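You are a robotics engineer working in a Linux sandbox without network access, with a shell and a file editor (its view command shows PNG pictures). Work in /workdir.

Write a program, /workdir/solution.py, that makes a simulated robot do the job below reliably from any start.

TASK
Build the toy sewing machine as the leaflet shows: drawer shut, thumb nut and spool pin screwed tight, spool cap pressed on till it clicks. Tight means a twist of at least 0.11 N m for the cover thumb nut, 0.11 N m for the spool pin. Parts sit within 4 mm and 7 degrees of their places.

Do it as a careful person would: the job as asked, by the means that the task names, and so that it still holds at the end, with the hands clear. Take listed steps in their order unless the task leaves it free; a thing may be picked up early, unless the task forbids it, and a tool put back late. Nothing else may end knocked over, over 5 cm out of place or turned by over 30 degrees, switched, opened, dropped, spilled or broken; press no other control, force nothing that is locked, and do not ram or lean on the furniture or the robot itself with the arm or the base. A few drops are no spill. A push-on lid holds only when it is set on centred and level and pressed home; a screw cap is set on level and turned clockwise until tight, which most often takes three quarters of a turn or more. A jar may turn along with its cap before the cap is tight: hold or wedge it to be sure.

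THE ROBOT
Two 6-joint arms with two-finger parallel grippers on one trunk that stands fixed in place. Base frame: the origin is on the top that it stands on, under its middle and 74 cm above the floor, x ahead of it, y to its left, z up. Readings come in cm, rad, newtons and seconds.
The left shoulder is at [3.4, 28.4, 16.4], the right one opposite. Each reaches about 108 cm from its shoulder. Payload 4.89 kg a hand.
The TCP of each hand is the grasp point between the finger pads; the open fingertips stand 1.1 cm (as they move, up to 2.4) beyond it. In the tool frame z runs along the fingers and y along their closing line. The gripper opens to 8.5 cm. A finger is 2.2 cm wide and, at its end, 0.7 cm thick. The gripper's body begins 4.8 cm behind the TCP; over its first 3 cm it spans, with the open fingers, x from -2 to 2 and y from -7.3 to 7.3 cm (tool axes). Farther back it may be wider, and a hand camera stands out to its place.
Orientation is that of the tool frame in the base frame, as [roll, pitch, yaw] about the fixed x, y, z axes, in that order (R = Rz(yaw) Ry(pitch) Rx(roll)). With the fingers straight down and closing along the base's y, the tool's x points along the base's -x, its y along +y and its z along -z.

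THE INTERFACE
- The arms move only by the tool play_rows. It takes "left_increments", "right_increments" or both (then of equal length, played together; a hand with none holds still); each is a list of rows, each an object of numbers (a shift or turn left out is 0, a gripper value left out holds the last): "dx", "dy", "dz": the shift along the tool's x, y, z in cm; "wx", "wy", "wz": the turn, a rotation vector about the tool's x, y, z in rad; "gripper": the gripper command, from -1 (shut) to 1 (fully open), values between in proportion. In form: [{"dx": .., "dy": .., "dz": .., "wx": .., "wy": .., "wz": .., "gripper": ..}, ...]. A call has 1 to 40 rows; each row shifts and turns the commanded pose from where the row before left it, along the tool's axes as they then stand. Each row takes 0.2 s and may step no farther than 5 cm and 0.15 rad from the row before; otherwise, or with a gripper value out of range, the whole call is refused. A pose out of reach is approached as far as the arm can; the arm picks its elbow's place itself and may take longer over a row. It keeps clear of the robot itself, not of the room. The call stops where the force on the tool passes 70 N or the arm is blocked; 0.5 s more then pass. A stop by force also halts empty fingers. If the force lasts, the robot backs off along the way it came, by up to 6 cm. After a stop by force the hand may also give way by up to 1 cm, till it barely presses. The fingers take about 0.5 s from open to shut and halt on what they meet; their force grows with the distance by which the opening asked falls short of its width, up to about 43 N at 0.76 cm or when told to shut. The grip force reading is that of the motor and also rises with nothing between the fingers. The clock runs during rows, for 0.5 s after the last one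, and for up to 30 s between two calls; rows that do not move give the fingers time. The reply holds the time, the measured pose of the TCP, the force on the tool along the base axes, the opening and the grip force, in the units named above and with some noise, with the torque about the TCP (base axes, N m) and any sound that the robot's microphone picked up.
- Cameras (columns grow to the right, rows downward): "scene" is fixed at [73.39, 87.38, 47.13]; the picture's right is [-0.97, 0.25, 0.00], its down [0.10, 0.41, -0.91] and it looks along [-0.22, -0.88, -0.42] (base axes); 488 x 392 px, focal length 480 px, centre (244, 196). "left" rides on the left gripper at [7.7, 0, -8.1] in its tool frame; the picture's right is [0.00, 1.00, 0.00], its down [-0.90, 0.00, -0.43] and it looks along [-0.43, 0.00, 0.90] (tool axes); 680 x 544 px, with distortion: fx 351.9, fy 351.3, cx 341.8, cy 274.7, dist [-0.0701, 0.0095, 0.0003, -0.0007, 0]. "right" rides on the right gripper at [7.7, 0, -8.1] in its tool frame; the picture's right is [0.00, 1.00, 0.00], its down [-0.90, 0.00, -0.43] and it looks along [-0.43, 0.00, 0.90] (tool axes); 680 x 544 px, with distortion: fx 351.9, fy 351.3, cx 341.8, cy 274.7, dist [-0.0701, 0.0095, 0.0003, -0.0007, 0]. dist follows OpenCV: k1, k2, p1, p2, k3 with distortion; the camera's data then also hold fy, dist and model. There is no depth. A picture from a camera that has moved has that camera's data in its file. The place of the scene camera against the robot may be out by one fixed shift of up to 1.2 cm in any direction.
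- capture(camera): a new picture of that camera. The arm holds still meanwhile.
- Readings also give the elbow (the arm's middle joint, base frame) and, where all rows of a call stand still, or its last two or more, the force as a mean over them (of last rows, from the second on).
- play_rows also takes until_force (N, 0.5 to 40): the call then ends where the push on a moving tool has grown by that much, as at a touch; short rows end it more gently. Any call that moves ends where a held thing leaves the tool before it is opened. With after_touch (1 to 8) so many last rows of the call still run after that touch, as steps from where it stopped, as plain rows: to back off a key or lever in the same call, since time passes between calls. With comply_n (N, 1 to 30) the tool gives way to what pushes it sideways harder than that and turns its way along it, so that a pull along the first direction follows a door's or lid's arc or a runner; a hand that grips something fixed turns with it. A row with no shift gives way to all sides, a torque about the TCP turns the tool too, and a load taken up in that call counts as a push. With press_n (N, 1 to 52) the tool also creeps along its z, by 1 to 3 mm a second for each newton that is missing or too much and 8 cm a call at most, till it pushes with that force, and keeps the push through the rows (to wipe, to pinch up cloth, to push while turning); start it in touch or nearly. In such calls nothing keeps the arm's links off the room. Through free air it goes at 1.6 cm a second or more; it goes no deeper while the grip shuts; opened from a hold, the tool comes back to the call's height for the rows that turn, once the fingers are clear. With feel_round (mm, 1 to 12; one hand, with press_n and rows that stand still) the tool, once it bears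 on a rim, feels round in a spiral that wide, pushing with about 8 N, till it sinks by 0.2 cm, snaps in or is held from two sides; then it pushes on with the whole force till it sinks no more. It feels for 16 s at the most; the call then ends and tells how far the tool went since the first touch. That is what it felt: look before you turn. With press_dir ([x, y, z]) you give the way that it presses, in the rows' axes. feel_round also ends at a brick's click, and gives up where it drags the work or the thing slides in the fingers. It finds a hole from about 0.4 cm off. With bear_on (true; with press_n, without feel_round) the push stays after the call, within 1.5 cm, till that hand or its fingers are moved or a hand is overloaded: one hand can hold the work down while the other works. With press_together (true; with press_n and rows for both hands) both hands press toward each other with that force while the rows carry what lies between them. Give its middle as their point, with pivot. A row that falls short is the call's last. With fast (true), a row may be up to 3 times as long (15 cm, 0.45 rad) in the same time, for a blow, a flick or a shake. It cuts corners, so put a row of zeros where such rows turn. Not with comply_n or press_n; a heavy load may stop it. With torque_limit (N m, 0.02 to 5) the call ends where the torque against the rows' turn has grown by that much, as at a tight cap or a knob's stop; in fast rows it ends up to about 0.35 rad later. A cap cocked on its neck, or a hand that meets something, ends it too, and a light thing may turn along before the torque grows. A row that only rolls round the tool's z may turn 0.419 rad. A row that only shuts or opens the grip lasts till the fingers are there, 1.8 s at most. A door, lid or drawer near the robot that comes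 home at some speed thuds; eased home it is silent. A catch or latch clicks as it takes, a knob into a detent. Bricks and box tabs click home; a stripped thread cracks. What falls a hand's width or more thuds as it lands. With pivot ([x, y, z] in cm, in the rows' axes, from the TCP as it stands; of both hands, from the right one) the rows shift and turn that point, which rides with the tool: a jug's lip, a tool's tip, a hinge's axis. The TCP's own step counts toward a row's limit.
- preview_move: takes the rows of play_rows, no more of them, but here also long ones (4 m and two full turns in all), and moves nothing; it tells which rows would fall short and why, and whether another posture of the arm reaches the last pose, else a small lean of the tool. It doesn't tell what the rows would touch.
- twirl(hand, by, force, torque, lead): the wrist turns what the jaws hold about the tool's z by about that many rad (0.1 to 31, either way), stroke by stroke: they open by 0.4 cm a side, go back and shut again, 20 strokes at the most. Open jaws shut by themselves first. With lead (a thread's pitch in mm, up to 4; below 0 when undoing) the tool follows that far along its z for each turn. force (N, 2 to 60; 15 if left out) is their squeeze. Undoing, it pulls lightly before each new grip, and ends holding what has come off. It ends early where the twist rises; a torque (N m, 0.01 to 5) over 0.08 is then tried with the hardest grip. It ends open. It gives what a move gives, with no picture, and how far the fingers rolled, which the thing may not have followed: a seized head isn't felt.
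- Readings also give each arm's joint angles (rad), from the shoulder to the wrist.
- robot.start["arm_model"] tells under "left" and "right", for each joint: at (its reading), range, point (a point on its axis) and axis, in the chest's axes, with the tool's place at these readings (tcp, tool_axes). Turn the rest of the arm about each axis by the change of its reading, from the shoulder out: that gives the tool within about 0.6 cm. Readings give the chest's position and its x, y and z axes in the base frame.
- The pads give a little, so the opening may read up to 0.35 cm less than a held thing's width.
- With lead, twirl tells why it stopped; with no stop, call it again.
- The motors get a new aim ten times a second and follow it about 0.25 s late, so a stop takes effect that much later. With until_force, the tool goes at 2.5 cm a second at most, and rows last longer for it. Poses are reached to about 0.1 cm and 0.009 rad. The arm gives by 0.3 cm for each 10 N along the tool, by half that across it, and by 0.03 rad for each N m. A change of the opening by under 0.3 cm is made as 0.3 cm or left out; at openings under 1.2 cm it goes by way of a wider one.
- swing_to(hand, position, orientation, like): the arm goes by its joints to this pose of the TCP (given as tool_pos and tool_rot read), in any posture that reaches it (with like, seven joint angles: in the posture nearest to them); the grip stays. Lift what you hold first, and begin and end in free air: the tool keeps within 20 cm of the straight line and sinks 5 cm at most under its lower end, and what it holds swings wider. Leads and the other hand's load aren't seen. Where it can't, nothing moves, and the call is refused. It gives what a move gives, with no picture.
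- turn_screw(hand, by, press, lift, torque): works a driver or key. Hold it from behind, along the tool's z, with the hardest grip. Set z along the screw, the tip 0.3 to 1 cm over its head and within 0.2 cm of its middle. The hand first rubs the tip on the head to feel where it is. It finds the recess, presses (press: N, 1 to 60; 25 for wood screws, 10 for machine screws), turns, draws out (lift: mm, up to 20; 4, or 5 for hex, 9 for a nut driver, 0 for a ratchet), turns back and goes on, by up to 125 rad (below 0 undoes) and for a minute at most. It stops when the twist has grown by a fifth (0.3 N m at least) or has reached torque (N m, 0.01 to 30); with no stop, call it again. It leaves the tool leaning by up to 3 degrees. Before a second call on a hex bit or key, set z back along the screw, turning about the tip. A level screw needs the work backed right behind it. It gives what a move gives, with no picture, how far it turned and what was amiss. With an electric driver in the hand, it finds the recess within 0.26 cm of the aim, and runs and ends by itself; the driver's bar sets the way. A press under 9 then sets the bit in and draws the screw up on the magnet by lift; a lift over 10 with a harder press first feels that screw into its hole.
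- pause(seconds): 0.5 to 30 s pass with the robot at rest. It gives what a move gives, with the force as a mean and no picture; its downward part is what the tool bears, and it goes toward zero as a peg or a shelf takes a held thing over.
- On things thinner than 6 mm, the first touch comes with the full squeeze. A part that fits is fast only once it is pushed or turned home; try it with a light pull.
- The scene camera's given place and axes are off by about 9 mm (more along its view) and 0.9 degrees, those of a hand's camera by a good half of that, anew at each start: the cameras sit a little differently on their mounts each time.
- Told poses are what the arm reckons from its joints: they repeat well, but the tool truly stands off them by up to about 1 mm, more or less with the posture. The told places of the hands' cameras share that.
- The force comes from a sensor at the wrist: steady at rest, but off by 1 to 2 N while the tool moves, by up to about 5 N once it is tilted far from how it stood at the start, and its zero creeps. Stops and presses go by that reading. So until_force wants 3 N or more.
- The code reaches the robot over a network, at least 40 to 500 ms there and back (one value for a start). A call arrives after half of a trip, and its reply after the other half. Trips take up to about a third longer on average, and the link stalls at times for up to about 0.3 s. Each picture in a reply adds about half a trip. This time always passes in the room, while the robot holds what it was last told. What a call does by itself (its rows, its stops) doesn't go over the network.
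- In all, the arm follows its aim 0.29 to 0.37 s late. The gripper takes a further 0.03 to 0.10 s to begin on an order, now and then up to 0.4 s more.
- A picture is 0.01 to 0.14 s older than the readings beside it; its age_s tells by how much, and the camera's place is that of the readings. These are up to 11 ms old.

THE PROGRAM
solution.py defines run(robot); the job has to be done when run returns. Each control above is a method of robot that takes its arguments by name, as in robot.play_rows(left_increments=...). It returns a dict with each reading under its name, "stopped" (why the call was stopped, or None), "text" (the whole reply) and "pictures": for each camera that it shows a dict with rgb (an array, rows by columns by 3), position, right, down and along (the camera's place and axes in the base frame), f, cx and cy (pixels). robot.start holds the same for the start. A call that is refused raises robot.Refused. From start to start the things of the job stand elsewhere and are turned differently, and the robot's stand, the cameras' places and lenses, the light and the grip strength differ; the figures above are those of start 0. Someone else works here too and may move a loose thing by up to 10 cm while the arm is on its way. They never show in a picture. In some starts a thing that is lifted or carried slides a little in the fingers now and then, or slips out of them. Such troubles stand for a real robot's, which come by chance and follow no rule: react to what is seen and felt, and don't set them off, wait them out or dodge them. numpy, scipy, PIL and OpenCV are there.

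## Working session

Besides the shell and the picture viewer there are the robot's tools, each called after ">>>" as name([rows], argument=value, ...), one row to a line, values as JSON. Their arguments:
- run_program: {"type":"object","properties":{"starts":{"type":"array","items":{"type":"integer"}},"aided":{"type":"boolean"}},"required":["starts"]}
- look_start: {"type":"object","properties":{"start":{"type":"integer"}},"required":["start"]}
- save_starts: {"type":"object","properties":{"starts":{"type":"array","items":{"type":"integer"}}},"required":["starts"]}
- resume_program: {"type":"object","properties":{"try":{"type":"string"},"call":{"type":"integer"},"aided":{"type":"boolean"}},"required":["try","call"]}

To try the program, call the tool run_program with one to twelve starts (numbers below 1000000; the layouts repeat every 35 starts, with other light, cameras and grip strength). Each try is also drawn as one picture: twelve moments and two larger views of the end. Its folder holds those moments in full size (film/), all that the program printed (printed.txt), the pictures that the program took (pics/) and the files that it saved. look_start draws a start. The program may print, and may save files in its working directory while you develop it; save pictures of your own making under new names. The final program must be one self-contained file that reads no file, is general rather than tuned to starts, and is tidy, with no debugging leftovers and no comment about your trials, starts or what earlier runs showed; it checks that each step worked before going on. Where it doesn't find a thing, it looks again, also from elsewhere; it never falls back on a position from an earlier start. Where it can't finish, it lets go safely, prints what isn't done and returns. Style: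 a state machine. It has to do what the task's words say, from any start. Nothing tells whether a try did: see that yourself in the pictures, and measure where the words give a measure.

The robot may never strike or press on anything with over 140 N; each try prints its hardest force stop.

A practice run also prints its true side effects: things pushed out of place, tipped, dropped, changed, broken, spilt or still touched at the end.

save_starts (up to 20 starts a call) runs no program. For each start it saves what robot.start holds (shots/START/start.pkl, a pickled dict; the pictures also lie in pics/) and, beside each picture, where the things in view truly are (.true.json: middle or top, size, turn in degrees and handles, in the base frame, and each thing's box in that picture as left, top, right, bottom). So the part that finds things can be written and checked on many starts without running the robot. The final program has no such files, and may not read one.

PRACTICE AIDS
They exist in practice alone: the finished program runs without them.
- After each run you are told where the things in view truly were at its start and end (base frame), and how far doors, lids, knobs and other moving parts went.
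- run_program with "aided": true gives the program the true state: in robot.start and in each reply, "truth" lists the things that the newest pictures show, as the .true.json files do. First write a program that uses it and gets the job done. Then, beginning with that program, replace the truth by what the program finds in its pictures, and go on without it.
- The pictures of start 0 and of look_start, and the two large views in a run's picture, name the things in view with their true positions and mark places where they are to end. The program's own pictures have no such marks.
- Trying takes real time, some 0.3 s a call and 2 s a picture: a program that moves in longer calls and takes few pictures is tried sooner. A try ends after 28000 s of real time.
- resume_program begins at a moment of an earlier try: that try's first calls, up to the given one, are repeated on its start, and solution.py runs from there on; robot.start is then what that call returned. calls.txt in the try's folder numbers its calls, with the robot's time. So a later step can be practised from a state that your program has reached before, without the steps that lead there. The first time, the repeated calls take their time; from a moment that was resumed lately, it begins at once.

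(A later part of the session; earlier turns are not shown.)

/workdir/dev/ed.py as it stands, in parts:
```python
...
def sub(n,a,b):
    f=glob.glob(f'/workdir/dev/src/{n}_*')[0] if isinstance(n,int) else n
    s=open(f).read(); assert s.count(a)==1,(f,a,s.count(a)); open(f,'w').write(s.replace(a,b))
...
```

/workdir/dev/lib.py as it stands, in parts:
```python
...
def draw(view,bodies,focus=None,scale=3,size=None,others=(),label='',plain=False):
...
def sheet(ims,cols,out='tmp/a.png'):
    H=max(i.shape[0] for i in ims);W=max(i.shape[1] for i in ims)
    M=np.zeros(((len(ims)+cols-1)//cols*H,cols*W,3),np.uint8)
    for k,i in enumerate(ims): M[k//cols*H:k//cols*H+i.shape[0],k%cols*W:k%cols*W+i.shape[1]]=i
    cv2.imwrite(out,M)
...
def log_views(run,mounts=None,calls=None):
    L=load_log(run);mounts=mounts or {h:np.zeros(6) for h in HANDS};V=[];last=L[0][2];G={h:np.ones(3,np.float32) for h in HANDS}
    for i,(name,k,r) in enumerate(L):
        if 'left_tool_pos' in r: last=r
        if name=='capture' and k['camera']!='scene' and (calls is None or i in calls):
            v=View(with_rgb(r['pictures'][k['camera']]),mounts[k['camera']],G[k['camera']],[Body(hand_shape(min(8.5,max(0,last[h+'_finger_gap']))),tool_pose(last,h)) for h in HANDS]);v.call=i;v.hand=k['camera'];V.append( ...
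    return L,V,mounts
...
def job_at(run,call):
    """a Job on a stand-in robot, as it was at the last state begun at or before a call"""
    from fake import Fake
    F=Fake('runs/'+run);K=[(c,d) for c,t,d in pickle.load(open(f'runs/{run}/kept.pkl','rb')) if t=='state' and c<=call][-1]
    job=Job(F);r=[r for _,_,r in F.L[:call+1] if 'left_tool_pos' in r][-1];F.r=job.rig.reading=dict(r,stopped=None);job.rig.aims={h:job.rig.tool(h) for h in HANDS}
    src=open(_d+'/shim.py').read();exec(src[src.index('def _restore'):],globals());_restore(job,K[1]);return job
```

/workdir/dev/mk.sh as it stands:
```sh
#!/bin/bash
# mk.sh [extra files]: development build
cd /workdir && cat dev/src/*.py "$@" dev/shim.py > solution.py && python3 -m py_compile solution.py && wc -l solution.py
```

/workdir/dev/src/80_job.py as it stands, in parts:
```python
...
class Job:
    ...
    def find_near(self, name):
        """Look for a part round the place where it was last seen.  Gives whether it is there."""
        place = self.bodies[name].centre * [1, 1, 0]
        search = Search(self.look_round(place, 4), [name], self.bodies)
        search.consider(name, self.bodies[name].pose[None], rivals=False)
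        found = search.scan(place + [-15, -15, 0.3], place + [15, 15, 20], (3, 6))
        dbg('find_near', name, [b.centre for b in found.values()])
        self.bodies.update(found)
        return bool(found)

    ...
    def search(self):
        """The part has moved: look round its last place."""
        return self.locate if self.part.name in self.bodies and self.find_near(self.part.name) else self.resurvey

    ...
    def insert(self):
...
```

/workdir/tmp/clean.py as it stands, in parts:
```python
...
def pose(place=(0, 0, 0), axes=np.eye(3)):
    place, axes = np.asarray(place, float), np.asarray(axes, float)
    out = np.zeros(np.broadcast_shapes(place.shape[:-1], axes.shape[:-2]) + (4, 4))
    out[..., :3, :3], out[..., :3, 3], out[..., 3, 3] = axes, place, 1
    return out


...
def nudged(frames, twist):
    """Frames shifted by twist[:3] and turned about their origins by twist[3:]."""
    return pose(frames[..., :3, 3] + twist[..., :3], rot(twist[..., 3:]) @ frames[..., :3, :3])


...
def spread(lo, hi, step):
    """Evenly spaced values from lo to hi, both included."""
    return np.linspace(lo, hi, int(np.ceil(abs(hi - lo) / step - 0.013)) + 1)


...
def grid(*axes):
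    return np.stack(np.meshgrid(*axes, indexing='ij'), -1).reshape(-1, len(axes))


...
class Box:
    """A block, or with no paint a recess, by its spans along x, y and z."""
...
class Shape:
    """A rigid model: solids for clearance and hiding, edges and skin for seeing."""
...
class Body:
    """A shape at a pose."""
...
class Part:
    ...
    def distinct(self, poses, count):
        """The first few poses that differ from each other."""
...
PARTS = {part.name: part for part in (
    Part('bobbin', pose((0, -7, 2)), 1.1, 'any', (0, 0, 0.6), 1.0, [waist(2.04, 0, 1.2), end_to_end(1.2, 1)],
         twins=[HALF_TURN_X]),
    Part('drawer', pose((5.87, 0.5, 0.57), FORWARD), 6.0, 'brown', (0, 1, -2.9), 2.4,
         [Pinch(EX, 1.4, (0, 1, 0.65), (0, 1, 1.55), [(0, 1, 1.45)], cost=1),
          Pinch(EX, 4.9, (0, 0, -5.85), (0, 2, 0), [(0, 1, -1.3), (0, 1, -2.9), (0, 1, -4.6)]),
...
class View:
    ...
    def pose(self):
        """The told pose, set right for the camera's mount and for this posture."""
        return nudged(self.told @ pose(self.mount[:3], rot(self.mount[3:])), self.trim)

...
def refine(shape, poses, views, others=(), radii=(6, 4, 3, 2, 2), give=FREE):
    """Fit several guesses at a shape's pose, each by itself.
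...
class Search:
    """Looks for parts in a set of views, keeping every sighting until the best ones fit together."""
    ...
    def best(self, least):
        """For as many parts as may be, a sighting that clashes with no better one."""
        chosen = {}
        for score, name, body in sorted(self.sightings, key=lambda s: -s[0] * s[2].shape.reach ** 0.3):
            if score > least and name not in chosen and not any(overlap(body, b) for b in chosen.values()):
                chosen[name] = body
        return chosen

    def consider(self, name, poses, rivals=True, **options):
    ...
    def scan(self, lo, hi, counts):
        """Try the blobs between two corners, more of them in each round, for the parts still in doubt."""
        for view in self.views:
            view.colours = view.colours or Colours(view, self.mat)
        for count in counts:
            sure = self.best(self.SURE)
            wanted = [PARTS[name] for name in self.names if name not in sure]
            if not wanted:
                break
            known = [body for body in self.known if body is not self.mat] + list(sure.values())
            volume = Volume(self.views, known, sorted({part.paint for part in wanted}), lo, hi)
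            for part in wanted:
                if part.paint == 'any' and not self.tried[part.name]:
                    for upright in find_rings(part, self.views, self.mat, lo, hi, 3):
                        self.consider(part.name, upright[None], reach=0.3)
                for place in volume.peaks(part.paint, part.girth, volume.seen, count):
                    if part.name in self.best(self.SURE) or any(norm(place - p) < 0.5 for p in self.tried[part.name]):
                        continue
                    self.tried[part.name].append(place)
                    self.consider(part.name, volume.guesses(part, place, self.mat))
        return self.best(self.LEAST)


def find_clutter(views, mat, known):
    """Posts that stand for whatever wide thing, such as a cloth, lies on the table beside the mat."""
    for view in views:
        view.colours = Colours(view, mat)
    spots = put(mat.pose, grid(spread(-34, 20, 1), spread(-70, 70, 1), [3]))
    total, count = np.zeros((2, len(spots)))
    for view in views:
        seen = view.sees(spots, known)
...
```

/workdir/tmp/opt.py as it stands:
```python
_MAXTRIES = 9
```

```bash
cd /workdir && cat dev/lib.py; cat dev/src/30_vision.py; cat dev/shim.py
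```

```text
import os;os.environ["OMP_NUM_THREADS"]=os.environ["OPENBLAS_NUM_THREADS"]="1"
import glob,os,sys,pickle,time,json
_d=os.path.dirname(os.path.abspath(__file__))
for _f in sorted(glob.glob(_d+'/src/*.py')): exec(compile(open(_f).read(),_f,'exec'))
np.set_printoptions(precision=3,suppress=True,linewidth=170)
def tool_pose(r,h): return pose(r[h+'_tool_pos'],Rotation.from_euler('xyz',r[h+'_tool_rot']).as_matrix())
def load_views(run,mounts=None):
    L=pickle.load(open(run+'/log.pkl','rb'))
    mounts=mounts or {h:np.zeros(6) for h in('left','right')}
    V=[]
    for l in L:
        r=l['prev']
        V.append(View(l['pic'],mounts.get(l['cam'],np.zeros(6)),np.ones(3,np.float32),[Body(hand_shape(r[h+'_finger_gap']),tool_pose(r,h)) for h in('left','right')]))
    return L,V,mounts
def draw(view,bodies,focus=None,scale=3,size=None,others=(),label='',plain=False):
    im=np.ascontiguousarray(view.rgb[:,:,::-1])
    x0=y0=0
    if focus is not None:
        px=view.project(focus.skin)[0];c=(px.min(0)+px.max(0))/2;r=min(np.ptp(px,axis=0).max()/2*1.15+8,340)
        x0,y0=int(c[0]-r),int(c[1]-r);n=int(2*r)
        im=cv2.warpAffine(im,np.float32([[1,0,-x0],[0,1,-y0]]),(n,n))
        if size: scale=size/n
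    im=cv2.resize(im,None,fx=scale,fy=scale,interpolation=cv2.INTER_CUBIC)
    for b in ([] if plain else bodies):
        m=match_edges(view,b.shape,b.pose[None],2,[o for o in list(bodies)+list(others) if o is not b])
        for p,q in zip((view.project(m.point)[0]-[x0,y0]+0.5)*scale-0.5,m.support()):
            cv2.circle(im,(int(round(p[0])),int(round(p[1]))),1 if scale>1.4 else 0,(0,255,0) if q>0.3 else (255,0,255),-1)
    cv2.putText(im,label,(3,13),0,0.45,(0,0,0),3);cv2.putText(im,label,(3,13),0,0.45,(0,255,255),1)
    return im
def sheet(ims,cols,out='tmp/a.png'):
    H=max(i.shape[0] for i in ims);W=max(i.shape[1] for i in ims)
    M=np.zeros(((len(ims)+cols-1)//cols*H,cols*W,3),np.uint8)
    for k,i in enumerate(ims): M[k//cols*H:k//cols*H+i.shape[0],k%cols*W:k%cols*W+i.shape[1]]=i
    cv2.imwrite(out,M)
def centred(shape,c,R=np.eye(3)): return pose(c,R)@pose(-shape.centre)
def yawR(d): return rot(EZ*np.radians(d))
def load_log(run):
    L=pickle.load(open(run+'/log.pkl','rb'))
    files=sorted(f for f in glob.glob(run+'/pics/*.png'))
    files.sort(key=lambda f:int(os.path.basename(f).split('_')[0]))
    q={c:[f for f in files if f.endswith(c+'.png')] for c in('left','right','scene')}
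    for name,k,r in L:
        for c,p in r.get('pictures',{}).items(): p['file']=q[c].pop(0) if q[c] else None
    return L
def with_rgb(p): return dict(p,rgb=np.ascontiguousarray(cv2.imread(p['file'])[:,:,::-1]) if p.get('file') else np.zeros((544,680,3),np.uint8))
def log_views(run,mounts=None,calls=None):
    L=load_log(run);mounts=mounts or {h:np.zeros(6) for h in HANDS};V=[];last=L[0][2];G={h:np.ones(3,np.float32) for h in HANDS}
    for i,(name,k,r) in enumerate(L):
        if 'left_tool_pos' in r: last=r
        if name=='capture' and k['camera']!='scene' and (calls is None or i in calls):
            v=View(with_rgb(r['pictures'][k['camera']]),mounts[k['camera']],G[k['camera']],[Body(hand_shape(min(8.5,max(0,last[h+'_finger_gap']))),tool_pose(last,h)) for h in HANDS]);v.call=i;v.hand=k['camera'];V.append(v)
    return L,V,mounts
def dbg(*a): print(*[f'{x:.3f}' if isinstance(x,(float,np.floating)) else x for x in a])
def dbg_keep(*a): pass
def ortho(view,frame,xr,yr,res):
    xs=np.arange(xr[0],xr[1],res);ys=np.arange(yr[0],yr[1],res)
    P=put(frame,grid(xs,ys,[0.]))
    px,ok=view.project(P);im=sample(view.rgb,px);im[~ok]=0
    return np.ascontiguousarray(im.reshape(len(xs),len(ys),3)[:,:,::-1])
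def gridded(im,xr,yr,res,step=1,lab=1):
    im=im.copy()
    for x in np.arange(np.ceil(xr[0]/step)*step,xr[1],step):
        for y in np.arange(np.ceil(yr[0]/step)*step,yr[1],step):
            cv2.circle(im,(int(round((y-yr[0])/res)),int(round((x-xr[0])/res))),1,(255,120,0),-1)
            if x<xr[0]+step and abs(y/lab-round(y/lab))<1e-6: cv2.putText(im,f'{y:g}',(int((y-yr[0])/res)-6,im.shape[0]-3),0,0.35,(255,0,0),1)
        if abs(x/lab-round(x/lab))<1e-6: cv2.putText(im,f'{x:g}',(0,int((x-xr[0])/res)+4),0,0.35,(255,0,0),1)
    return im
TRUE={'toy drawer':'drawer','toy bobbin':'bobbin','toy needle plate':'plate','toy thimble':'thimble','toy pincushion':'pincushion','toy pillar':'pillar','tension knob':'knob','toy arm':'arm','handwheel shaft':'shaft','top cover':'cover','needle bar':'needle bar','presser bar':'presser bar','toy spool':'spool','cover thumb nut':'nut','spool pin':'pin','spool cap':'cap','toy machine bed':'base'}
def truths(L,lo=0,hi=10**9):
    T={}
    for n,k,r in L[lo:hi]:
        for t in r.get('truth') or []: T[TRUE.get(t['name'],t['name'])]=t
    return T
SURVEYS=sorted(glob.glob('/workdir/runs/00[89]_*')+glob.glob('/workdir/runs/010_*'),key=lambda r:int(r.split('start')[1]))
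def pmap(f,items):
    import multiprocessing as mp
    with mp.get_context('fork').Pool(2) as p:
        for r in p.imap(f,items): yield r
cv2.setNumThreads(1)
def job_at(run,call):
    """a Job on a stand-in robot, as it was at the last state begun at or before a call"""
    from fake import Fake
    F=Fake('runs/'+run);K=[(c,d) for c,t,d in pickle.load(open(f'runs/{run}/kept.pkl','rb')) if t=='state' and c<=call][-1]
    job=Job(F);r=[r for _,_,r in F.L[:call+1] if 'left_tool_pos' in r][-1];F.r=job.rig.reading=dict(r,stopped=None);job.rig.aims={h:job.rig.tool(h) for h in HANDS}
    src=open(_d+'/shim.py').read();exec(src[src.index('def _restore'):],globals());_restore(job,K[1]);return job
# ------------------------------------------------------------ fitting by edges

# How far a fit may shift a thing along the room's axes and turn it about them.
FREE = (1, 1, 1, 0.4, 0.4, 0.4)
LEVEL = (1, 1, 0.01, 1e-4, 1e-4, 0.1)
LOOSE = (0.2, 0.2, 0.1, 0.03, 0.03, 0.03)
GUIDED = (0.05, 0.05, 0.05, 0.005, 0.005, 0.005)


class View:
    """A hand camera's picture, with the hands that may be in the way."""

    def __init__(self, picture, mount, grey, screens):
        self.rgb, self.mount, self.grey, self.screens = picture['rgb'], mount, grey, screens
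        axes = Rotation.from_matrix(np.array([picture[k] for k in ('right', 'down', 'along')]).T).as_matrix()
        self.told = pose(picture['position'], axes)
        self.trim = np.zeros(6)
        self.focal = np.array([picture['f'], picture.get('fy', picture['f'])])
        self.middle = np.array([picture['cx'], picture['cy']])
        self.lens = picture.get('dist', np.zeros(5))
        smooth = cv2.GaussianBlur(self.rgb.astype(np.float32), (0, 0), 0.7)
        gx, gy = (cv2.Sobel(smooth, -1, a, 1 - a, scale=1 / 8) for a in (1, 0))
        tensor = np.dstack([dot(gx, gx), dot(gx, gy), dot(gy, gy)])
        self.tensor = tensor / np.float32(1.5 + 4 * np.median(tensor[..., 0] + tensor[..., 2]))
        self.colours = None

    @property
    def pose(self):
        """The told pose, set right for the camera's mount and for this posture."""
        return nudged(self.told @ pose(self.mount[:3], rot(self.mount[3:])), self.trim)

    def project(self, points):
        """Pixels of points, and which of them lie in the picture."""
        camera = self.pose
        local = (points - camera[:3, 3]) @ camera[:3, :3]
        depth = np.maximum(local[..., 2], 1e-3)
        x, y = local[..., 0] / depth, local[..., 1] / depth
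        k1, k2, p1, p2, k3 = self.lens
        rr = np.minimum(x * x + y * y, 2.5)
        gain = 1 + rr * (k1 + rr * (k2 + rr * k3)) + 2 * (p1 * y + p2 * x)
        pixels = np.stack([x * gain + p2 * rr, y * gain + p1 * rr], -1) * self.focal + self.middle
        height, width = self.rgb.shape[:2]
        u, v = pixels[..., 0], pixels[..., 1]
        return pixels, (depth > 2) & (rr < 2.5) & (u > 3) & (v > 3) & (u < width - 4) & (v < height - 4)

    def sees(self, points, others=()):
        """Which points are in the picture and not behind a hand or one of the others."""
        seen = self.project(points)[1]
        eye = self.pose[:3, 3]
        if not seen.any():
            return seen
        centre = points[seen].mean(0)
        reach, way = norm(points[seen] - centre).max(), unit(eye - centre)
        for body, grown in [(b, -0.06) for b in others] + [(b, 0.04) for b in self.screens]:
            rel = body.centre - centre
            if norm(rel - way * max(rel @ way, 0)) < reach + body.shape.reach:
                seen[seen] = ~body.hides(points[seen], eye, grown)
        return seen


def sample(image, pixels):
    """Values of an image of up to four channels between its pixels."""
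    flat = pixels.reshape(-1, 2).astype(np.float32)
    padded = np.pad(flat, ((0, -len(flat) % 256 + 256), (0, 0))).reshape(-1, 256, 2)
    values = cv2.remap(image, padded, None, cv2.INTER_LINEAR, borderMode=cv2.BORDER_REPLICATE)
    return values.reshape(-1, *image.shape[2:])[:len(flat)].reshape(*pixels.shape[:-1], *image.shape[2:])


@dataclass
class Matches:
    """Model edge points and the picture's nearest edges."""
    guess: np.ndarray     # which pose the point belongs to
    sample: np.ndarray    # which of the model's samples it is
    point: np.ndarray
    slope: np.ndarray     # pixels across the edge for each cm that the point moves
    offset: np.ndarray    # pixels to the edge found
    clear: np.ndarray     # how distinct that edge is, 0 to 1
    profile: np.ndarray   # the same for each pixel of the line searched

    def support(self, blur=0.9):
        return self.clear * np.exp(-0.5 * (self.offset / blur) ** 2)

    def rows(self, origin):
        return np.hstack([self.slope, np.cross(self.point - origin, self.slope)])


def match_edges(view, shape, poses, radius, others=(), most=None):
    camera = view.pose
    eyes = np.einsum('hji,hj->hi', poses[:, :3, :3], camera[:3, 3] - poses[:, :3, 3])
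    guess, which, point, tangent = shape.outline(eyes, most)
    point = np.einsum('nij,nj->ni', poses[guess, :3, :3], point) + poses[guess, :3, 3]
    tangent = np.einsum('nij,nj->ni', poses[guess, :3, :3], tangent)
    across = np.cross(tangent, unit(point - camera[:3, 3]))
    keep = (norm(across) > 0.25) & view.sees(point, others)
    guess, which, point, tangent, across = (a[keep] for a in (guess, which, point, tangent, unit(across)))
    pixel, ahead, aside = view.project(np.array([point, point + 0.01 * tangent, point + 0.01 * across]))[0]
    along = unit(ahead - pixel)
    normal = along[:, ::-1] * [1, -1]
    steps = np.arange(-radius - 1, radius + 2)
    tensor = sample(view.tensor, pixel[:, None] + normal[:, None] * steps[:, None])
    nx, ny = normal.T.astype(np.float32)[..., None]
    power = tensor[..., 0] * nx * nx + 2 * tensor[..., 1] * nx * ny + tensor[..., 2] * ny * ny
    power = np.maximum(power, 1e-6)
    clear = (power / (1 + power + 6 * (tensor[..., 0] + tensor[..., 2] - power)))[:, 1:-1]
    clear *= (power[:, 1:-1] >= power[:, :-2]) & (power[:, 1:-1] > power[:, 2:])
    best = np.argmax(clear * power[:, 1:-1] ** 0.1 * np.exp(-(steps[1:-1] / radius) ** 2), 1)
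    n = np.arange(len(best))
    a, b, c = (np.log(power[n, best + i]) for i in range(3))
    offset = steps[best + 1] + np.clip(0.5 * (c - a) / np.maximum(2 * b - a - c, 1e-6), -0.5, 0.5)
    slope = across * dot(aside - pixel, normal)[:, None] / 0.01
    return Matches(guess, which, point, slope, offset, clear[n, best], clear)


def weights(matches, radius):
    return matches.clear ** 2 / (1 + (matches.offset / (0.35 * radius)) ** 2)


def hunt(shape, poses, views, others=(), reach=0.5):
    """Move guesses that may be out by some reach to where most of their edges meet one."""
    dice, out = np.random.default_rng(0), poses @ pose(shape.centre)
    nearest = min(norm(view.pose[:3, 3] - out[0, :3, 3]) for view in views)
    radius = int(np.clip(2.4 * reach * views[0].focal[0] / nearest, 6, 30))
    found = [match_edges(view, shape, poses, radius, others, 400 // len(views)) for view in views]
    guess, profile = (np.concatenate([getattr(f, key) for f in found]) for key in ('guess', 'profile'))
    rows = np.vstack([f.rows(out[f.guess, :3, 3]) for f in found]).astype(np.float32)
    give = reach * np.repeat([1, 1 / max(shape.reach, 2.5)], 3)
    best = np.zeros((len(poses), 8, 6))
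    for size in (1, 0.6, 0.35, 0.2, 0.1):
        bell = 0.5 * (np.arange(-8, 9)[None] / (0.8 + 0.15 * size * radius)) ** 2
        soft = np.exp(ndimage.grey_dilation(np.log(np.pad(profile, ((0, 1), (3, 3))) + 1e-3), structure=-bell))
        for g in range(len(poses)):
            own = np.nonzero(guess == g)[0]
            tried = np.vstack([best[g], np.repeat(best[g], 30, 0) + dice.normal(0, size, (240, 6)) * give])
            at = np.clip(np.float32(tried) @ rows[own].T + (radius + 3.5), 0, 2 * radius + 6).astype(int)
            best[g] = tried[np.argsort(-soft[own, at].sum(1), kind='stable')[:8]]
    return nudged(out, best[:, 0]) @ pose(-shape.centre)


def refine(shape, poses, views, others=(), radii=(6, 4, 3, 2, 2), give=FREE):
    """Fit several guesses at a shape's pose, each by itself.

    Gives the poses, the share of their edges that the pictures bear out, and
    how many edge points were in view.
    """
    poses = poses @ pose(shape.centre)
    back, count = pose(-shape.centre), len(poses)
    for radius in radii:
        normal = np.tile(np.diag(np.array(give) ** -2.0) * radius ** 2, (count, 1, 1))
        pull = np.zeros((count, 6))
        for view in views:
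            found = match_edges(view, shape, poses @ back, radius, others, 80 if count > 6 else None)
            rows = found.rows(poses[found.guess, :3, 3])
            share = (found.guess == np.arange(count)[:, None]) * weights(found, radius)
            normal += (share @ (rows[:, :, None] * rows[:, None]).reshape(-1, 36)).reshape(-1, 6, 6)
            pull += share @ (rows * found.offset[:, None])
        poses = nudged(poses, np.linalg.solve(normal, pull[..., None])[..., 0])
    return (poses @ back, *edge_support(shape, poses @ back, views, others))


def edge_support(shape, poses, views, others=(), blur=0.9):
    """For each pose, the share of its edges that is borne out, and how many points were in view.

    The direction with the least support weighs most, so that a long straight
    line does not pass for a thing.
    """
    borne, seen = np.zeros((2, len(poses), 3, 3))
    for view in views:
        found = match_edges(view, shape, poses, int(2 * blur + 1), others)
        across = unit(found.slope)
        square = (across[:, :, None] * across[:, None]).reshape(-1, 9)
        own = found.guess == np.arange(len(poses))[:, None]
        borne += ((own * found.support(blur)) @ square).reshape(-1, 3, 3)
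        seen += (own @ square).reshape(-1, 3, 3)
    count = np.trace(seen, axis1=1, axis2=2)
    mean = np.trace(borne, axis1=1, axis2=2) / (count + 5)
    floor = (1 + 0.01 * count)[:, None, None] * np.eye(3)
    least = np.linalg.eigvals(np.linalg.solve(seen + floor, borne + floor * mean[:, None, None])).real.min(1)
    return np.sqrt(mean * np.abs(least)), count


def adjust(groups, views, others=(), radii=(4, 3, 2, 2), mounts=()):
    """Fit bodies and cameras to each other.

    A group is (bodies that move as one, how far they may: shift and turn along
    the first one's axes).  Each view may give a little, as the arm's true posture
    does, and the given camera mounts are set right as well.
    """
    give = [g for _, g in groups] + [[0.04] * 3 + [0.0008] * 3] * len(views)
    give += [[0.4] * 3 + [0.01] * 3] * len(mounts)
    stiffness = np.diag(np.ravel(give) ** -2.0)
    for g, (bodies, _) in enumerate(groups):
        axes, own = np.kron(np.eye(2), bodies[0].pose[:3, :3]), slice(6 * g, 6 * g + 6)
        stiffness[own, own] = axes @ stiffness[own, own] @ axes.T
    state = [np.zeros(6) for _ in groups] + [v.trim for v in views] + list(mounts)
    everything = [b for bodies, _ in groups for b in bodies] + list(others)
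    for radius in radii:
        normal, pull = stiffness.copy(), -stiffness @ np.ravel(state)
        for (g, (bodies, _)), (v, view) in itertools.product(enumerate(groups), enumerate(views)):
            camera = view.pose
            for body in bodies:
                found = match_edges(view, body.shape, body.pose[None], radius,
                                    [b for b in everything if b is not body])
                by_camera = -found.rows(camera[:3, 3])
                blocks = {g: found.rows(bodies[0].centre), len(groups) + v: by_camera}
                for m, mount in enumerate(mounts, len(groups) + len(views)):
                    if mount is view.mount:
                        blocks[m] = (by_camera.reshape(-1, 3) @ camera[:3, :3]).reshape(-1, 6)
                rows = np.hstack(list(blocks.values()))
                slots = np.concatenate([6 * b + np.arange(6) for b in blocks])
                weighted = rows.T * weights(found, radius) / (0.6 * radius) ** 2
                normal[np.ix_(slots, slots)] += weighted @ rows
                pull[slots] += weighted @ found.offset
        steps = np.linalg.solve(normal, pull).reshape(-1, 6)
        for value, step in zip(state, steps):
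            value += step
        for (bodies, _), step in zip(groups, steps):
            pivot = pose(bodies[0].centre)
            for body in bodies:
                body.pose = nudged(pivot, step) @ inv(pivot) @ body.pose




# ---- development shim
import pickle as _pickle, time as _time, traceback as _tb
_run = run
def _strip(r):
    r = dict(r)
    r['pictures'] = {c: {k: v for k, v in p.items() if k != 'rgb'} for c, p in (r.get('pictures') or {}).items()}
    return r
class _Logger:
    def __init__(s, robot):
        s._r = robot; s.start = robot.start; s.Refused = robot.Refused; s.log = [('start', {}, _strip(robot.start))]
    def __getattr__(s, name):
        def f(**k):
            try:
                r = getattr(s._r, name)(**k)
            except s.Refused as e:
                s.log.append((name, k, {'refused': str(e)})); raise
            s.log.append((name, k, _strip(r)))
            odd = [l for l in r.get('text', '').split('\n') if l.strip() and not l.startswith(('time', 'left_', 'right_', 'chest', 'truth')) and 'joints allow' not in l]
            if name != 'capture' and (odd or r.get('stopped')):
                h = k.get('hand') or ('left' if 'left_increments' in k else 'right')
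                dbg('  >>', name, {a: b for a, b in k.items() if 'incre' not in a}, ' / '.join(odd)[:500] or r.get('stopped'), 'F', r[h + '_wrist_force'], 'gap', r[h + '_finger_gap'])
            return r
        return f
def run(robot):
    global _LOG
    _LOG = _Logger(robot)
    try:
        _run(_LOG)
    except Exception as e:
        print('dev stop' if str(e) == 'dev stop' else _tb.format_exc()[-900:])
    finally:
        _pickle.dump(_LOG.log, open('log.pkl', 'wb'))
        if _NOTES: open('notes.txt', 'w').write('\n'.join(_NOTES))
        if _KEPT: _pickle.dump(_KEPT, open('kept.pkl', 'wb'))
        print('calls', len(_LOG.log), 'cpu', round(_time.process_time()))
_NOTES = []; _KEPT = []
np.set_printoptions(precision=3, suppress=True, linewidth=200)
def dbg(*a):
    _NOTES.append(f'[{len(_LOG.log) - 1} {_time.process_time():.0f}s] ' + ' '.join(f'{x:.3f}' if isinstance(x, (float, np.floating)) else str(x) for x in a))
def dbg_keep(tag, data):
    _KEPT.append((len(_LOG.log) - 1, tag, _pickle.loads(_pickle.dumps(data))))

def dbg_state(job, state):
    dbg('==', job.part.name if job.part else '', state.__name__)
    pl = job.plan
    dbg_keep('state', dict(state=state.__name__, part=job.part.name if job.part else None, poses={n: b.pose for n, b in job.bodies.items()},
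        clutter=[p.at for p in job.bodies['clutter'].shape.pieces] if 'clutter' in job.bodies else None, loads=job.room.loads, mounts=job.rig.mounts, greys=job.rig.greys, seated=job.seated, fastened=job.fastened, more=dict(leaflet_y=job.leaflet_y, leaflet_moves=job.leaflet_moves, aside=job.aside, to_review=job.to_review),
        plan=pl and {**vars(pl), 'grip': vars(pl.grip)}))
    if job.tries >= globals().get('_MAXTRIES', 99) or (job.part and job.part.name == globals().get('_STOP')): raise RuntimeError('dev stop')
def _restore(job, K):
    shapes = dict(SHAPES, mat=MAT, base=BASE, holders=HOLDERS, leaflet=LEAFLET)
    if K['clutter']: shapes['clutter'] = Shape(*[peg(x, y, 3, 0, 8, 'yellow') for x, y in K['clutter']], step=3)
    job.bodies.update({n: Body(shapes[n], p) for n, p in K['poses'].items()})
    job.room.loads.update(K['loads']); job.seated[:] = K['seated']; job.fastened |= K.get('fastened', set()); job.part = PARTS.get(K['part'])
    for h in HANDS: job.rig.mounts[h][:] = K['mounts'][h]; job.rig.greys[h][:] = K['greys'][h]
    vars(job).update(K.get('more', {})); job.room.tucked = 'leaflet' not in K['poses']
    if K['plan']: job.plan = Plan(**{'path': EZ, 'short': job.part.short, **K['plan'], 'grip': Grip(**K['plan']['grip'])}); job.failed = [job.plan]
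```

```bash
cd /workdir && ls runs/038_start37/pics | head -30; head -30 runs/038_start37/calls.txt | cut -c1-150
```

```text
582_left.json
582_left.png
584_left.json
584_left.png
586_left.json
586_left.png
588_left.json
588_left.png
590_left.json
590_left.png
592_left.json
592_left.png
594_left.json
594_left.png
596_left.json
596_left.png
598_left.json
598_left.png
600_left.json
600_left.png
602_left.json
602_left.png
605_left.json
605_left.png
607_right.json
607_right.png
613_left.json
613_left.png
615_left.json
615_left.png
1 2.2 s play_rows
2 4.7 s play_rows
3 8.1 s play_rows
4 8.2 s capture
5 10.9 s play_rows
6 11.0 s capture
7 13.3 s play_rows
8 13.4 s capture
9 16.5 s play_rows
10 16.6 s capture
11 18.9 s play_rows
12 19.1 s capture
13 20.9 s play_rows
14 21.1 s capture
15 23.4 s play_rows
16 23.5 s capture
17 28.4 s play_rows
18 31.8 s play_rows
19 31.9 s capture
20 34.6 s play_rows
21 34.7 s capture
22 37.0 s play_rows
23 37.1 s capture
24 40.2 s play_rows
25 40.3 s capture
26 42.6 s play_rows
27 42.7 s capture
28 44.8 s play_rows
29 44.9 s capture
30 47.2 s play_rows
```

```bash
cd /workdir && cat > tmp/t70.py <<'E'
import sys;sys.path.insert(0,'dev')
from lib import *
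job=job_at('038_start37',14)
L,V,m=log_views('runs/038_start37',job.rig.mounts,range(5,23))
print([(v.call,v.hand) for v in V])
b=job.bodies['plate']
big=Body(Shape(Box((-7,7),(-7,7),(-1,1),'wood'),step=2),b.pose)
sheet([draw(v,[b],big,size=330,others=job.others,label=str(v.call)) for v in V],3)
print(b.shape.size,b.pose)
E
python3 tmp/t70.py
```

```text
[(6, 'left'), (8, 'left'), (10, 'left'), (12, 'left'), (14, 'left'), (16, 'left'), (18, 'left'), (20, 'left'), (22, 'left')]
[4.8 7.6 0.9] [[-0.986  0.162 -0.029 46.49 ]
 [-0.162 -0.987 -0.011 -1.897]
 [-0.03  -0.006  1.     4.624]
 [ 0.     0.     0.     1.   ]]
```

View /workdir/tmp/a.png

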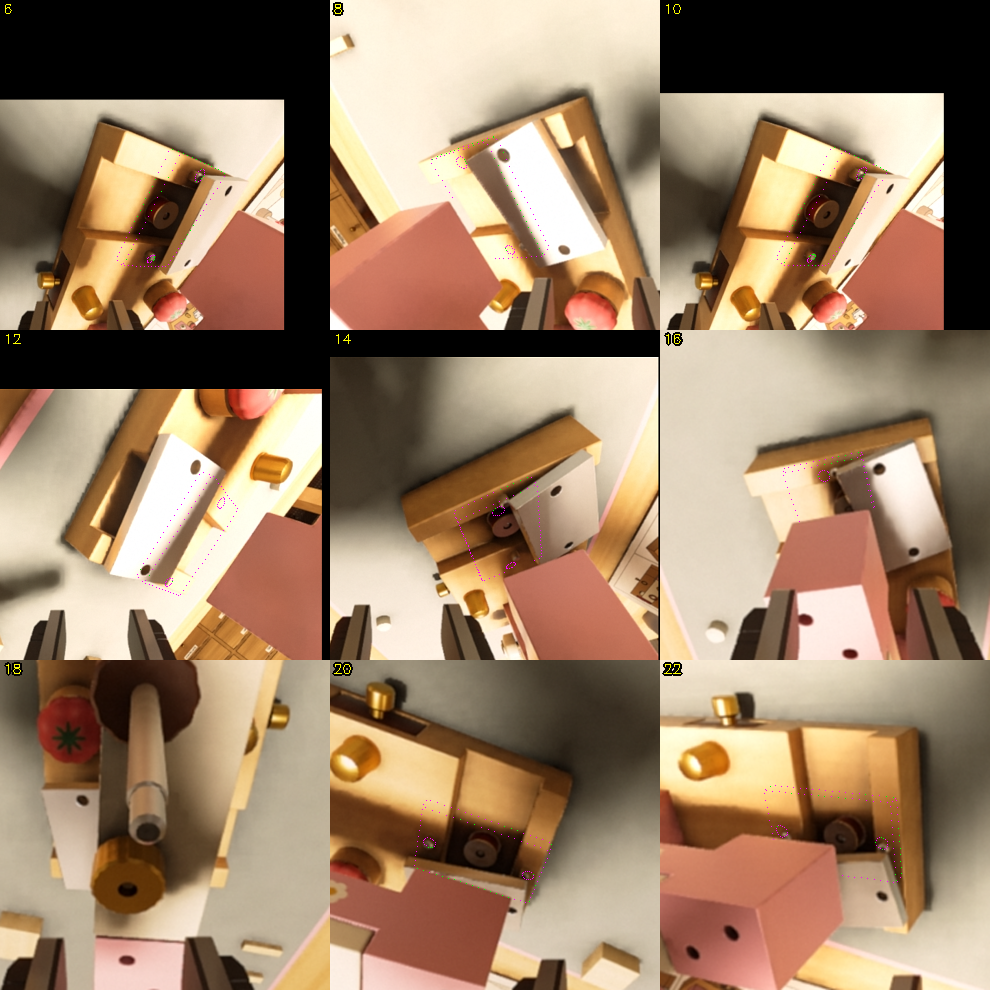

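```bash
cd /workdir && cat > tmp/t71.py <<'E'
import sys;sys.path.insert(0,'dev')
from lib import *
job=job_at('038_start37',14)
L,V,m=log_views('runs/038_start37',job.rig.mounts,range(15,23))
b=job.bodies['plate']
t=time.time()
g=nudged(b.pose,grid(spread(-6,6,1),spread(-6,6,1),[0],[0],[0],[-0.25,0,0.25]))
P,s,n=refine(b.shape,g,V,job.others,(10,7,5,3))
print(time.time()-t)
o=np.argsort(-s*np.sqrt(n))[:8]
for i in o: print(s[i],n[i],Body(b.shape,P[i]).centre)
S=Search(V,['plate'],job.bodies)
S.consider('plate',job.part.distinct(P[np.argsort(-s)],4),rivals=False)
print([(a,c.centre) for a,_,c in S.sightings],time.time()-t)
big=Body(Shape(Box((-7,7),(-7,7),(-1,1),'wood'),step=2),b.pose)
if S.sightings: sheet([draw(v,[S.sightings[0][2]],big,size=330,others=job.others,label=str(v.call)) for v in V],4)
E
python3 tmp/t71.py
```

```text
8.763856410980225
0.6348262208574189 312.99999999995254 [42.76  -2.34   5.168]
0.6230286652922431 314.99999999995237 [42.784 -2.39   5.204]
0.24245724205527636 327.9999999999501 [42.937 -2.818  4.844]
0.22783853708709192 307.99999999995356 [43.25  -2.251  5.237]
0.24183637935863783 267.9999999999621 [48.361  4.531  4.145]
0.1793610852185362 290.99999999996004 [49.062  4.443  4.687]
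0.15646605929391838 356.99999999994867 [48.451 -3.025  4.931]
0.15388738616404718 359.9999999999487 [48.434 -3.538  5.193]
[(np.float64(0.5111749429257716), array([42.775, -2.359,  5.176]))] 9.095506191253662
```

```bash
cd /workdir && cp -r dev/src dev/src_039 && cat dev/ed.py && python3 - <<'E'
from dev.ed import *
sub(50,'''        return self.best(self.LEAST)
''','''        return self.best(self.LEAST)

    def sweep(self, name, frame):
        """Try a part by its edges alone, shifted and turned a little from a pose."""
        part, shifts = PARTS[name], spread(-6, 6, 1)
        guesses = nudged(frame, grid(shifts, shifts, [0], [0], [0], [-0.25, 0, 0.25]))
        poses, support, _ = refine(part.shape, guesses, self.views, self.known, (10, 7, 5, 3))
        self.consider(name, part.distinct(poses[np.argsort(-support)], 2), rivals=False)
        return self.best(self.SURE)
''')
sub(80,'''        found = search.scan(place + [-15, -15, 0.3], place + [15, 15, 20], (3, 6))
''','''        found = (search.scan(place + [-15, -15, 0.3], place + [15, 15, 20], (3, 6))
                 or search.sweep(name, self.bodies[name].pose))
''')
E
dev/mk.sh tmp/opt.py tmp/res.py; tail -3 runs/038_start37/calls.txt; grep -c . runs/038_start37/calls.txt; grep -n 'pin check' runs/034_start37/notes.txt
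```

```text
import glob
def sub(n,a,b):
    f=glob.glob(f'/workdir/dev/src/{n}_*')[0] if isinstance(n,int) else n
    s=open(f).read(); assert s.count(a)==1,(f,a,s.count(a)); open(f,'w').write(s.replace(a,b))
def between(n,a,b,new):
    """replace from the start of a up to (not including) b"""
    f=glob.glob(f'/workdir/dev/src/{n}_*')[0] if isinstance(n,int) else n
    s=open(f).read(); assert s.count(a)==1,(f,a,s.count(a)); i=s.index(a); j=s.index(b,i+1) if b else len(s)
    open(f,'w').write(s[:i]+new+s[j:])
2728 solution.py
814 2424.0 s capture
815 2428.7 s play_rows
816 2428.8 s capture
816
393:[521 114s] == pin check
```

>>> resume_program(try="034_start37", call=521, aided=true)

```text
start 37: the program ran to its end; ended at 1952 s after 127 calls; force stops 0; side effects: toy plate is still touched; picture: runs/040_start37/film.png
truly, at the start (base frame, cm): toy drawer middle [62.0, -32.2, 2.0], turned 10.0 degrees; toy bobbin middle [35.6, 15.7, 1.6], turned -27.0 degrees; toy needle plate middle [59.5, -15.0, 2.2], turned 90.0 degrees; toy thimble middle [61.0, 19.1, 2.1], turned -113.0 degrees; toy pincushion middle [54.3, 21.0, 2.5], turned -64.0 degrees; toy pillar middle [35.3, 22.6, 4.9], turned 67.0 degrees; tension knob middle [57.4, 36.5, 4.0], turned 90.0 degrees; toy arm middle [38.5, -20.6, 4.6], turned 90.0 degrees; handwheel shaft middle [52.0, -19.9, 4.1], turned 90.0 degrees; top cover middle [45.5, -23.0, 1.7], turned 90.0 degrees; needle bar middle [39.0, 32.4, 6.0], turned 90.0 degrees; presser bar middle [39.0, 37.6, 6.7], turned 90.0 degrees; toy spool middle [31.3, 32.4, 1.5], turned -89.0 degrees; cover thumb nut middle [43.2, 30.7, 1.7], turned 148.0 degrees; spool pin middle [44.9, 38.8, 2.2], turned 104.0 degrees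; spool cap middle [59.4, 12.3, 1.7], turned -159.0 degrees
truly, at the end (base frame, cm): toy drawer middle [49.2, 6.4, 2.6], turned 105.0 degrees; toy bobbin middle [47.5, -1.9, 3.6], turned 19.0 degrees; toy needle plate middle [58.1, 21.9, 7.3], turned -113.0 degrees; toy thimble middle [49.7, 6.5, 5.5], turned -124.0 degrees; toy pincushion middle [41.6, 4.4, 5.9], turned -73.0 degrees; toy pillar middle [43.9, 11.7, 8.3], turned 105.0 degrees; tension knob middle [46.0, 12.2, 8.1], turned 102.0 degrees; toy arm middle [45.6, 4.8, 12.9], turned 105.0 degrees; handwheel shaft middle [45.4, 9.1, 13.2], turned 105.0 degrees; top cover middle [45.0, 7.4, 14.7], turned 104.0 degrees; needle bar middle [39.1, 32.4, 6.0], turned 90.0 degrees; presser bar middle [39.0, 37.6, 6.7], turned 90.0 degrees; toy spool middle [31.3, 32.4, 1.5], turned -89.0 degrees; spool pin middle [43.1, 10.4, 19.1], turned -87.0 degrees; spool cap middle [59.4, 12.3, 1.7], turned -159.0 degrees; toy machine project board middle [49.0, 5.0, 2.6], turned 90.0 degrees
plate: it is not in its seat
plate: it is not where it was
plate: it has slid in the fingers, or its seat has moved
plate: no clear way for the left hand
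plate: no clear way for the left hand
plate: no clear way for the left hand
plate: no clear way for the left hand
plate: no clear way for the left hand
plate: no clear way for the left hand
dev stop
calls 128 cpu 63
```

```bash
cd /workdir && cat runs/040*/notes.txt | cut -c1-220 | sed -n 18,110p
```

```text
[22 20s] find_near plate [array([42.785, -2.346,  5.201])]
[22 20s] == plate locate
[28 21s] located 0.532 0.093 0.005 [42.66  -2.408  5.705] tilt 171.362
[28 21s] == plate choose_grip
[28 27s] plan left False 7.575 2.209 7.600 8.400 [ 0.869  0.291  0.401  0.379  0.131 -0.916] [-0.725  0.639  0.259 -0.194  0.171 -0.966]
[28 27s] == plate pick
[31 27s] before pick [0.625] [34.] 8.500
[34 27s] gripped 7.600 [ 0.54 -0.46  0.62] 44.800
[34 27s] == plate lift
[35 27s] == plate carry
[36 28s] == plate align
[40 28s] held [0.263 0.278 0.302] 2
[40 28s] aligned: in tool [-0.151  0.015  0.322 -0.001 -0.361  0.004]
[40 28s] TROUBLE it has slid in the fingers, or its seat has moved
[40 28s] == plate recover
[40 28s] == plate withdraw
[41 28s] == plate choose_grip
[41 30s] plan left False 5.954 0 7.600 8.500 [-0.724  0.638  0.261 -0.195  0.174 -0.965] [-0.258  0.769  0.585 -0.186  0.554 -0.811]
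[41 30s] == plate carry
[43 30s] == plate align
[47 31s] held [0.626 0.627 0.628] 2
[47 31s] aligned: in tool [ 0.029  0.029  0.02   0.002 -0.044 -0.004]
[47 31s] == plate set_down
[49 31s]   >> play_rows {'until_force': 5} stopped in row 5 (left hand): the force on the tool changed by as much as was asked; the commanded pose now lies on the row's line, as far along as the tool got F [0.1, 0.0, 2.1
[51 31s] == plate locate
[58 33s] located 0.614 0.087 0.008 [52.064 26.034  1.054] tilt 0.286
[58 33s] neighbour cap 2 0.529
[58 33s] == plate choose_grip
[58 38s] plan left False 7.716 1.461 4.800 6.800 [ 0.823  0.275 -0.497 -0.473 -0.153 -0.868] [-0.25  -0.433  0.866 -0.433 -0.75  -0.5  ]
[58 38s] == plate pick
[61 38s] before pick [0.7] [110.] 6.800
[64 38s] gripped 4.790 [ 0.09 -0.33 -0.42] 44.300
[64 38s] == plate lift
[65 38s] == plate carry
[66 38s] == plate align
[70 38s] held [0.637 0.646 0.638] 2
[70 38s] aligned: in tool [-0.099  0.024  0.126 -0.012 -0.011  0.001]
[70 38s] == plate set_down
[74 38s] == plate locate
[81 40s] located 0.603 0.055 0.008 [57.813 21.632  4.847] tilt 90.109
[81 40s] neighbour cap 2 0.561
[81 40s] == plate choose_grip
[81 40s] plan left True 2.645 0.575 4.800 6.800 [ 0.353  0.611 -0.708 -0.353 -0.614 -0.706] [-0.121  0.697  0.707 -0.121  0.697 -0.707]
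[81 40s] == plate pick
[84 40s] before pick [0.57] [106.] 6.800
[84 40s] neighbour cap 1 0.421
[87 40s] gripped 4.790 [-0.01 -0.2  -1.06] 45.100
[87 40s] == plate lift
[88 40s] == plate carry
[88 43s] TROUBLE no clear way for the left hand
[88 43s] == plate recover
[88 43s] == plate withdraw
[89 43s] == plate put_back
[93 43s] == plate locate
[99 44s] located 0.491 0.035 0.008 [57.817 21.463  4.873] tilt 89.681
[99 44s] neighbour cap 2 0.451
[99 44s] == plate choose_grip
[99 45s] plan left True 3.228 0.575 4.800 6.800 [ 0.358  0.614 -0.703 -0.35  -0.61  -0.711] [-0.121  0.697  0.707 -0.121  0.697 -0.707]
[99 45s] == plate pick
[102 45s] before pick [0.693] [106.] 6.800
[102 45s] neighbour cap 1 0.467
[105 45s] gripped 4.790 [ 0.47 -0.54 -0.97] 44.300
[105 45s] == plate lift
[106 45s] == plate carry
[106 48s] TROUBLE no clear way for the left hand
[106 48s] == plate recover
[106 48s] == plate withdraw
[107 48s] == plate choose_grip
[107 48s] plan left True 1.000 0 4.800 6.800 [ 0.357  0.613 -0.705 -0.353 -0.61  -0.71 ] [-0.121  0.698  0.706 -0.12   0.695 -0.709]
[107 48s] == plate carry
[107 52s] TROUBLE no clear way for the left hand
[107 52s] == plate recover
[107 52s] == plate withdraw
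[108 52s] == plate choose_grip
[108 52s] plan left True 1.000 0 4.800 6.800 [ 0.357  0.613 -0.705 -0.353 -0.61  -0.71 ] [-0.121  0.698  0.706 -0.12   0.695 -0.709]
[108 52s] == plate carry
[108 55s] TROUBLE no clear way for the left hand
[108 55s] == plate recover
[108 55s] == plate withdraw
[109 55s] == plate choose_grip
[109 55s] plan left True 1.000 0 4.800 6.800 [ 0.357  0.613 -0.705 -0.351 -0.611 -0.71 ] [-0.121  0.698  0.706 -0.12   0.695 -0.709]
[109 55s] == plate carry
[109 58s] TROUBLE no clear way for the left hand
[109 58s] == plate recover
[109 58s] == plate withdraw
[110 58s] == plate put_back
[114 58s] == plate locate
[120 59s] located 0.464 0.074 0.016 [57.872 21.502  4.859] tilt 89.881
[120 59s] neighbour cap 2 0.511
[120 59s] == plate choose_grip
[120 60s] plan left True 2.812 0.675 4.800 6.800 [-0.366 -0.607  0.706 -0.36  -0.607 -0.709] [ 0.121 -0.697 -0.707 -0.121  0.697 -0.707]
[120 60s] == plate pick
[123 60s] before pick [0.615] [92.] 6.800
```

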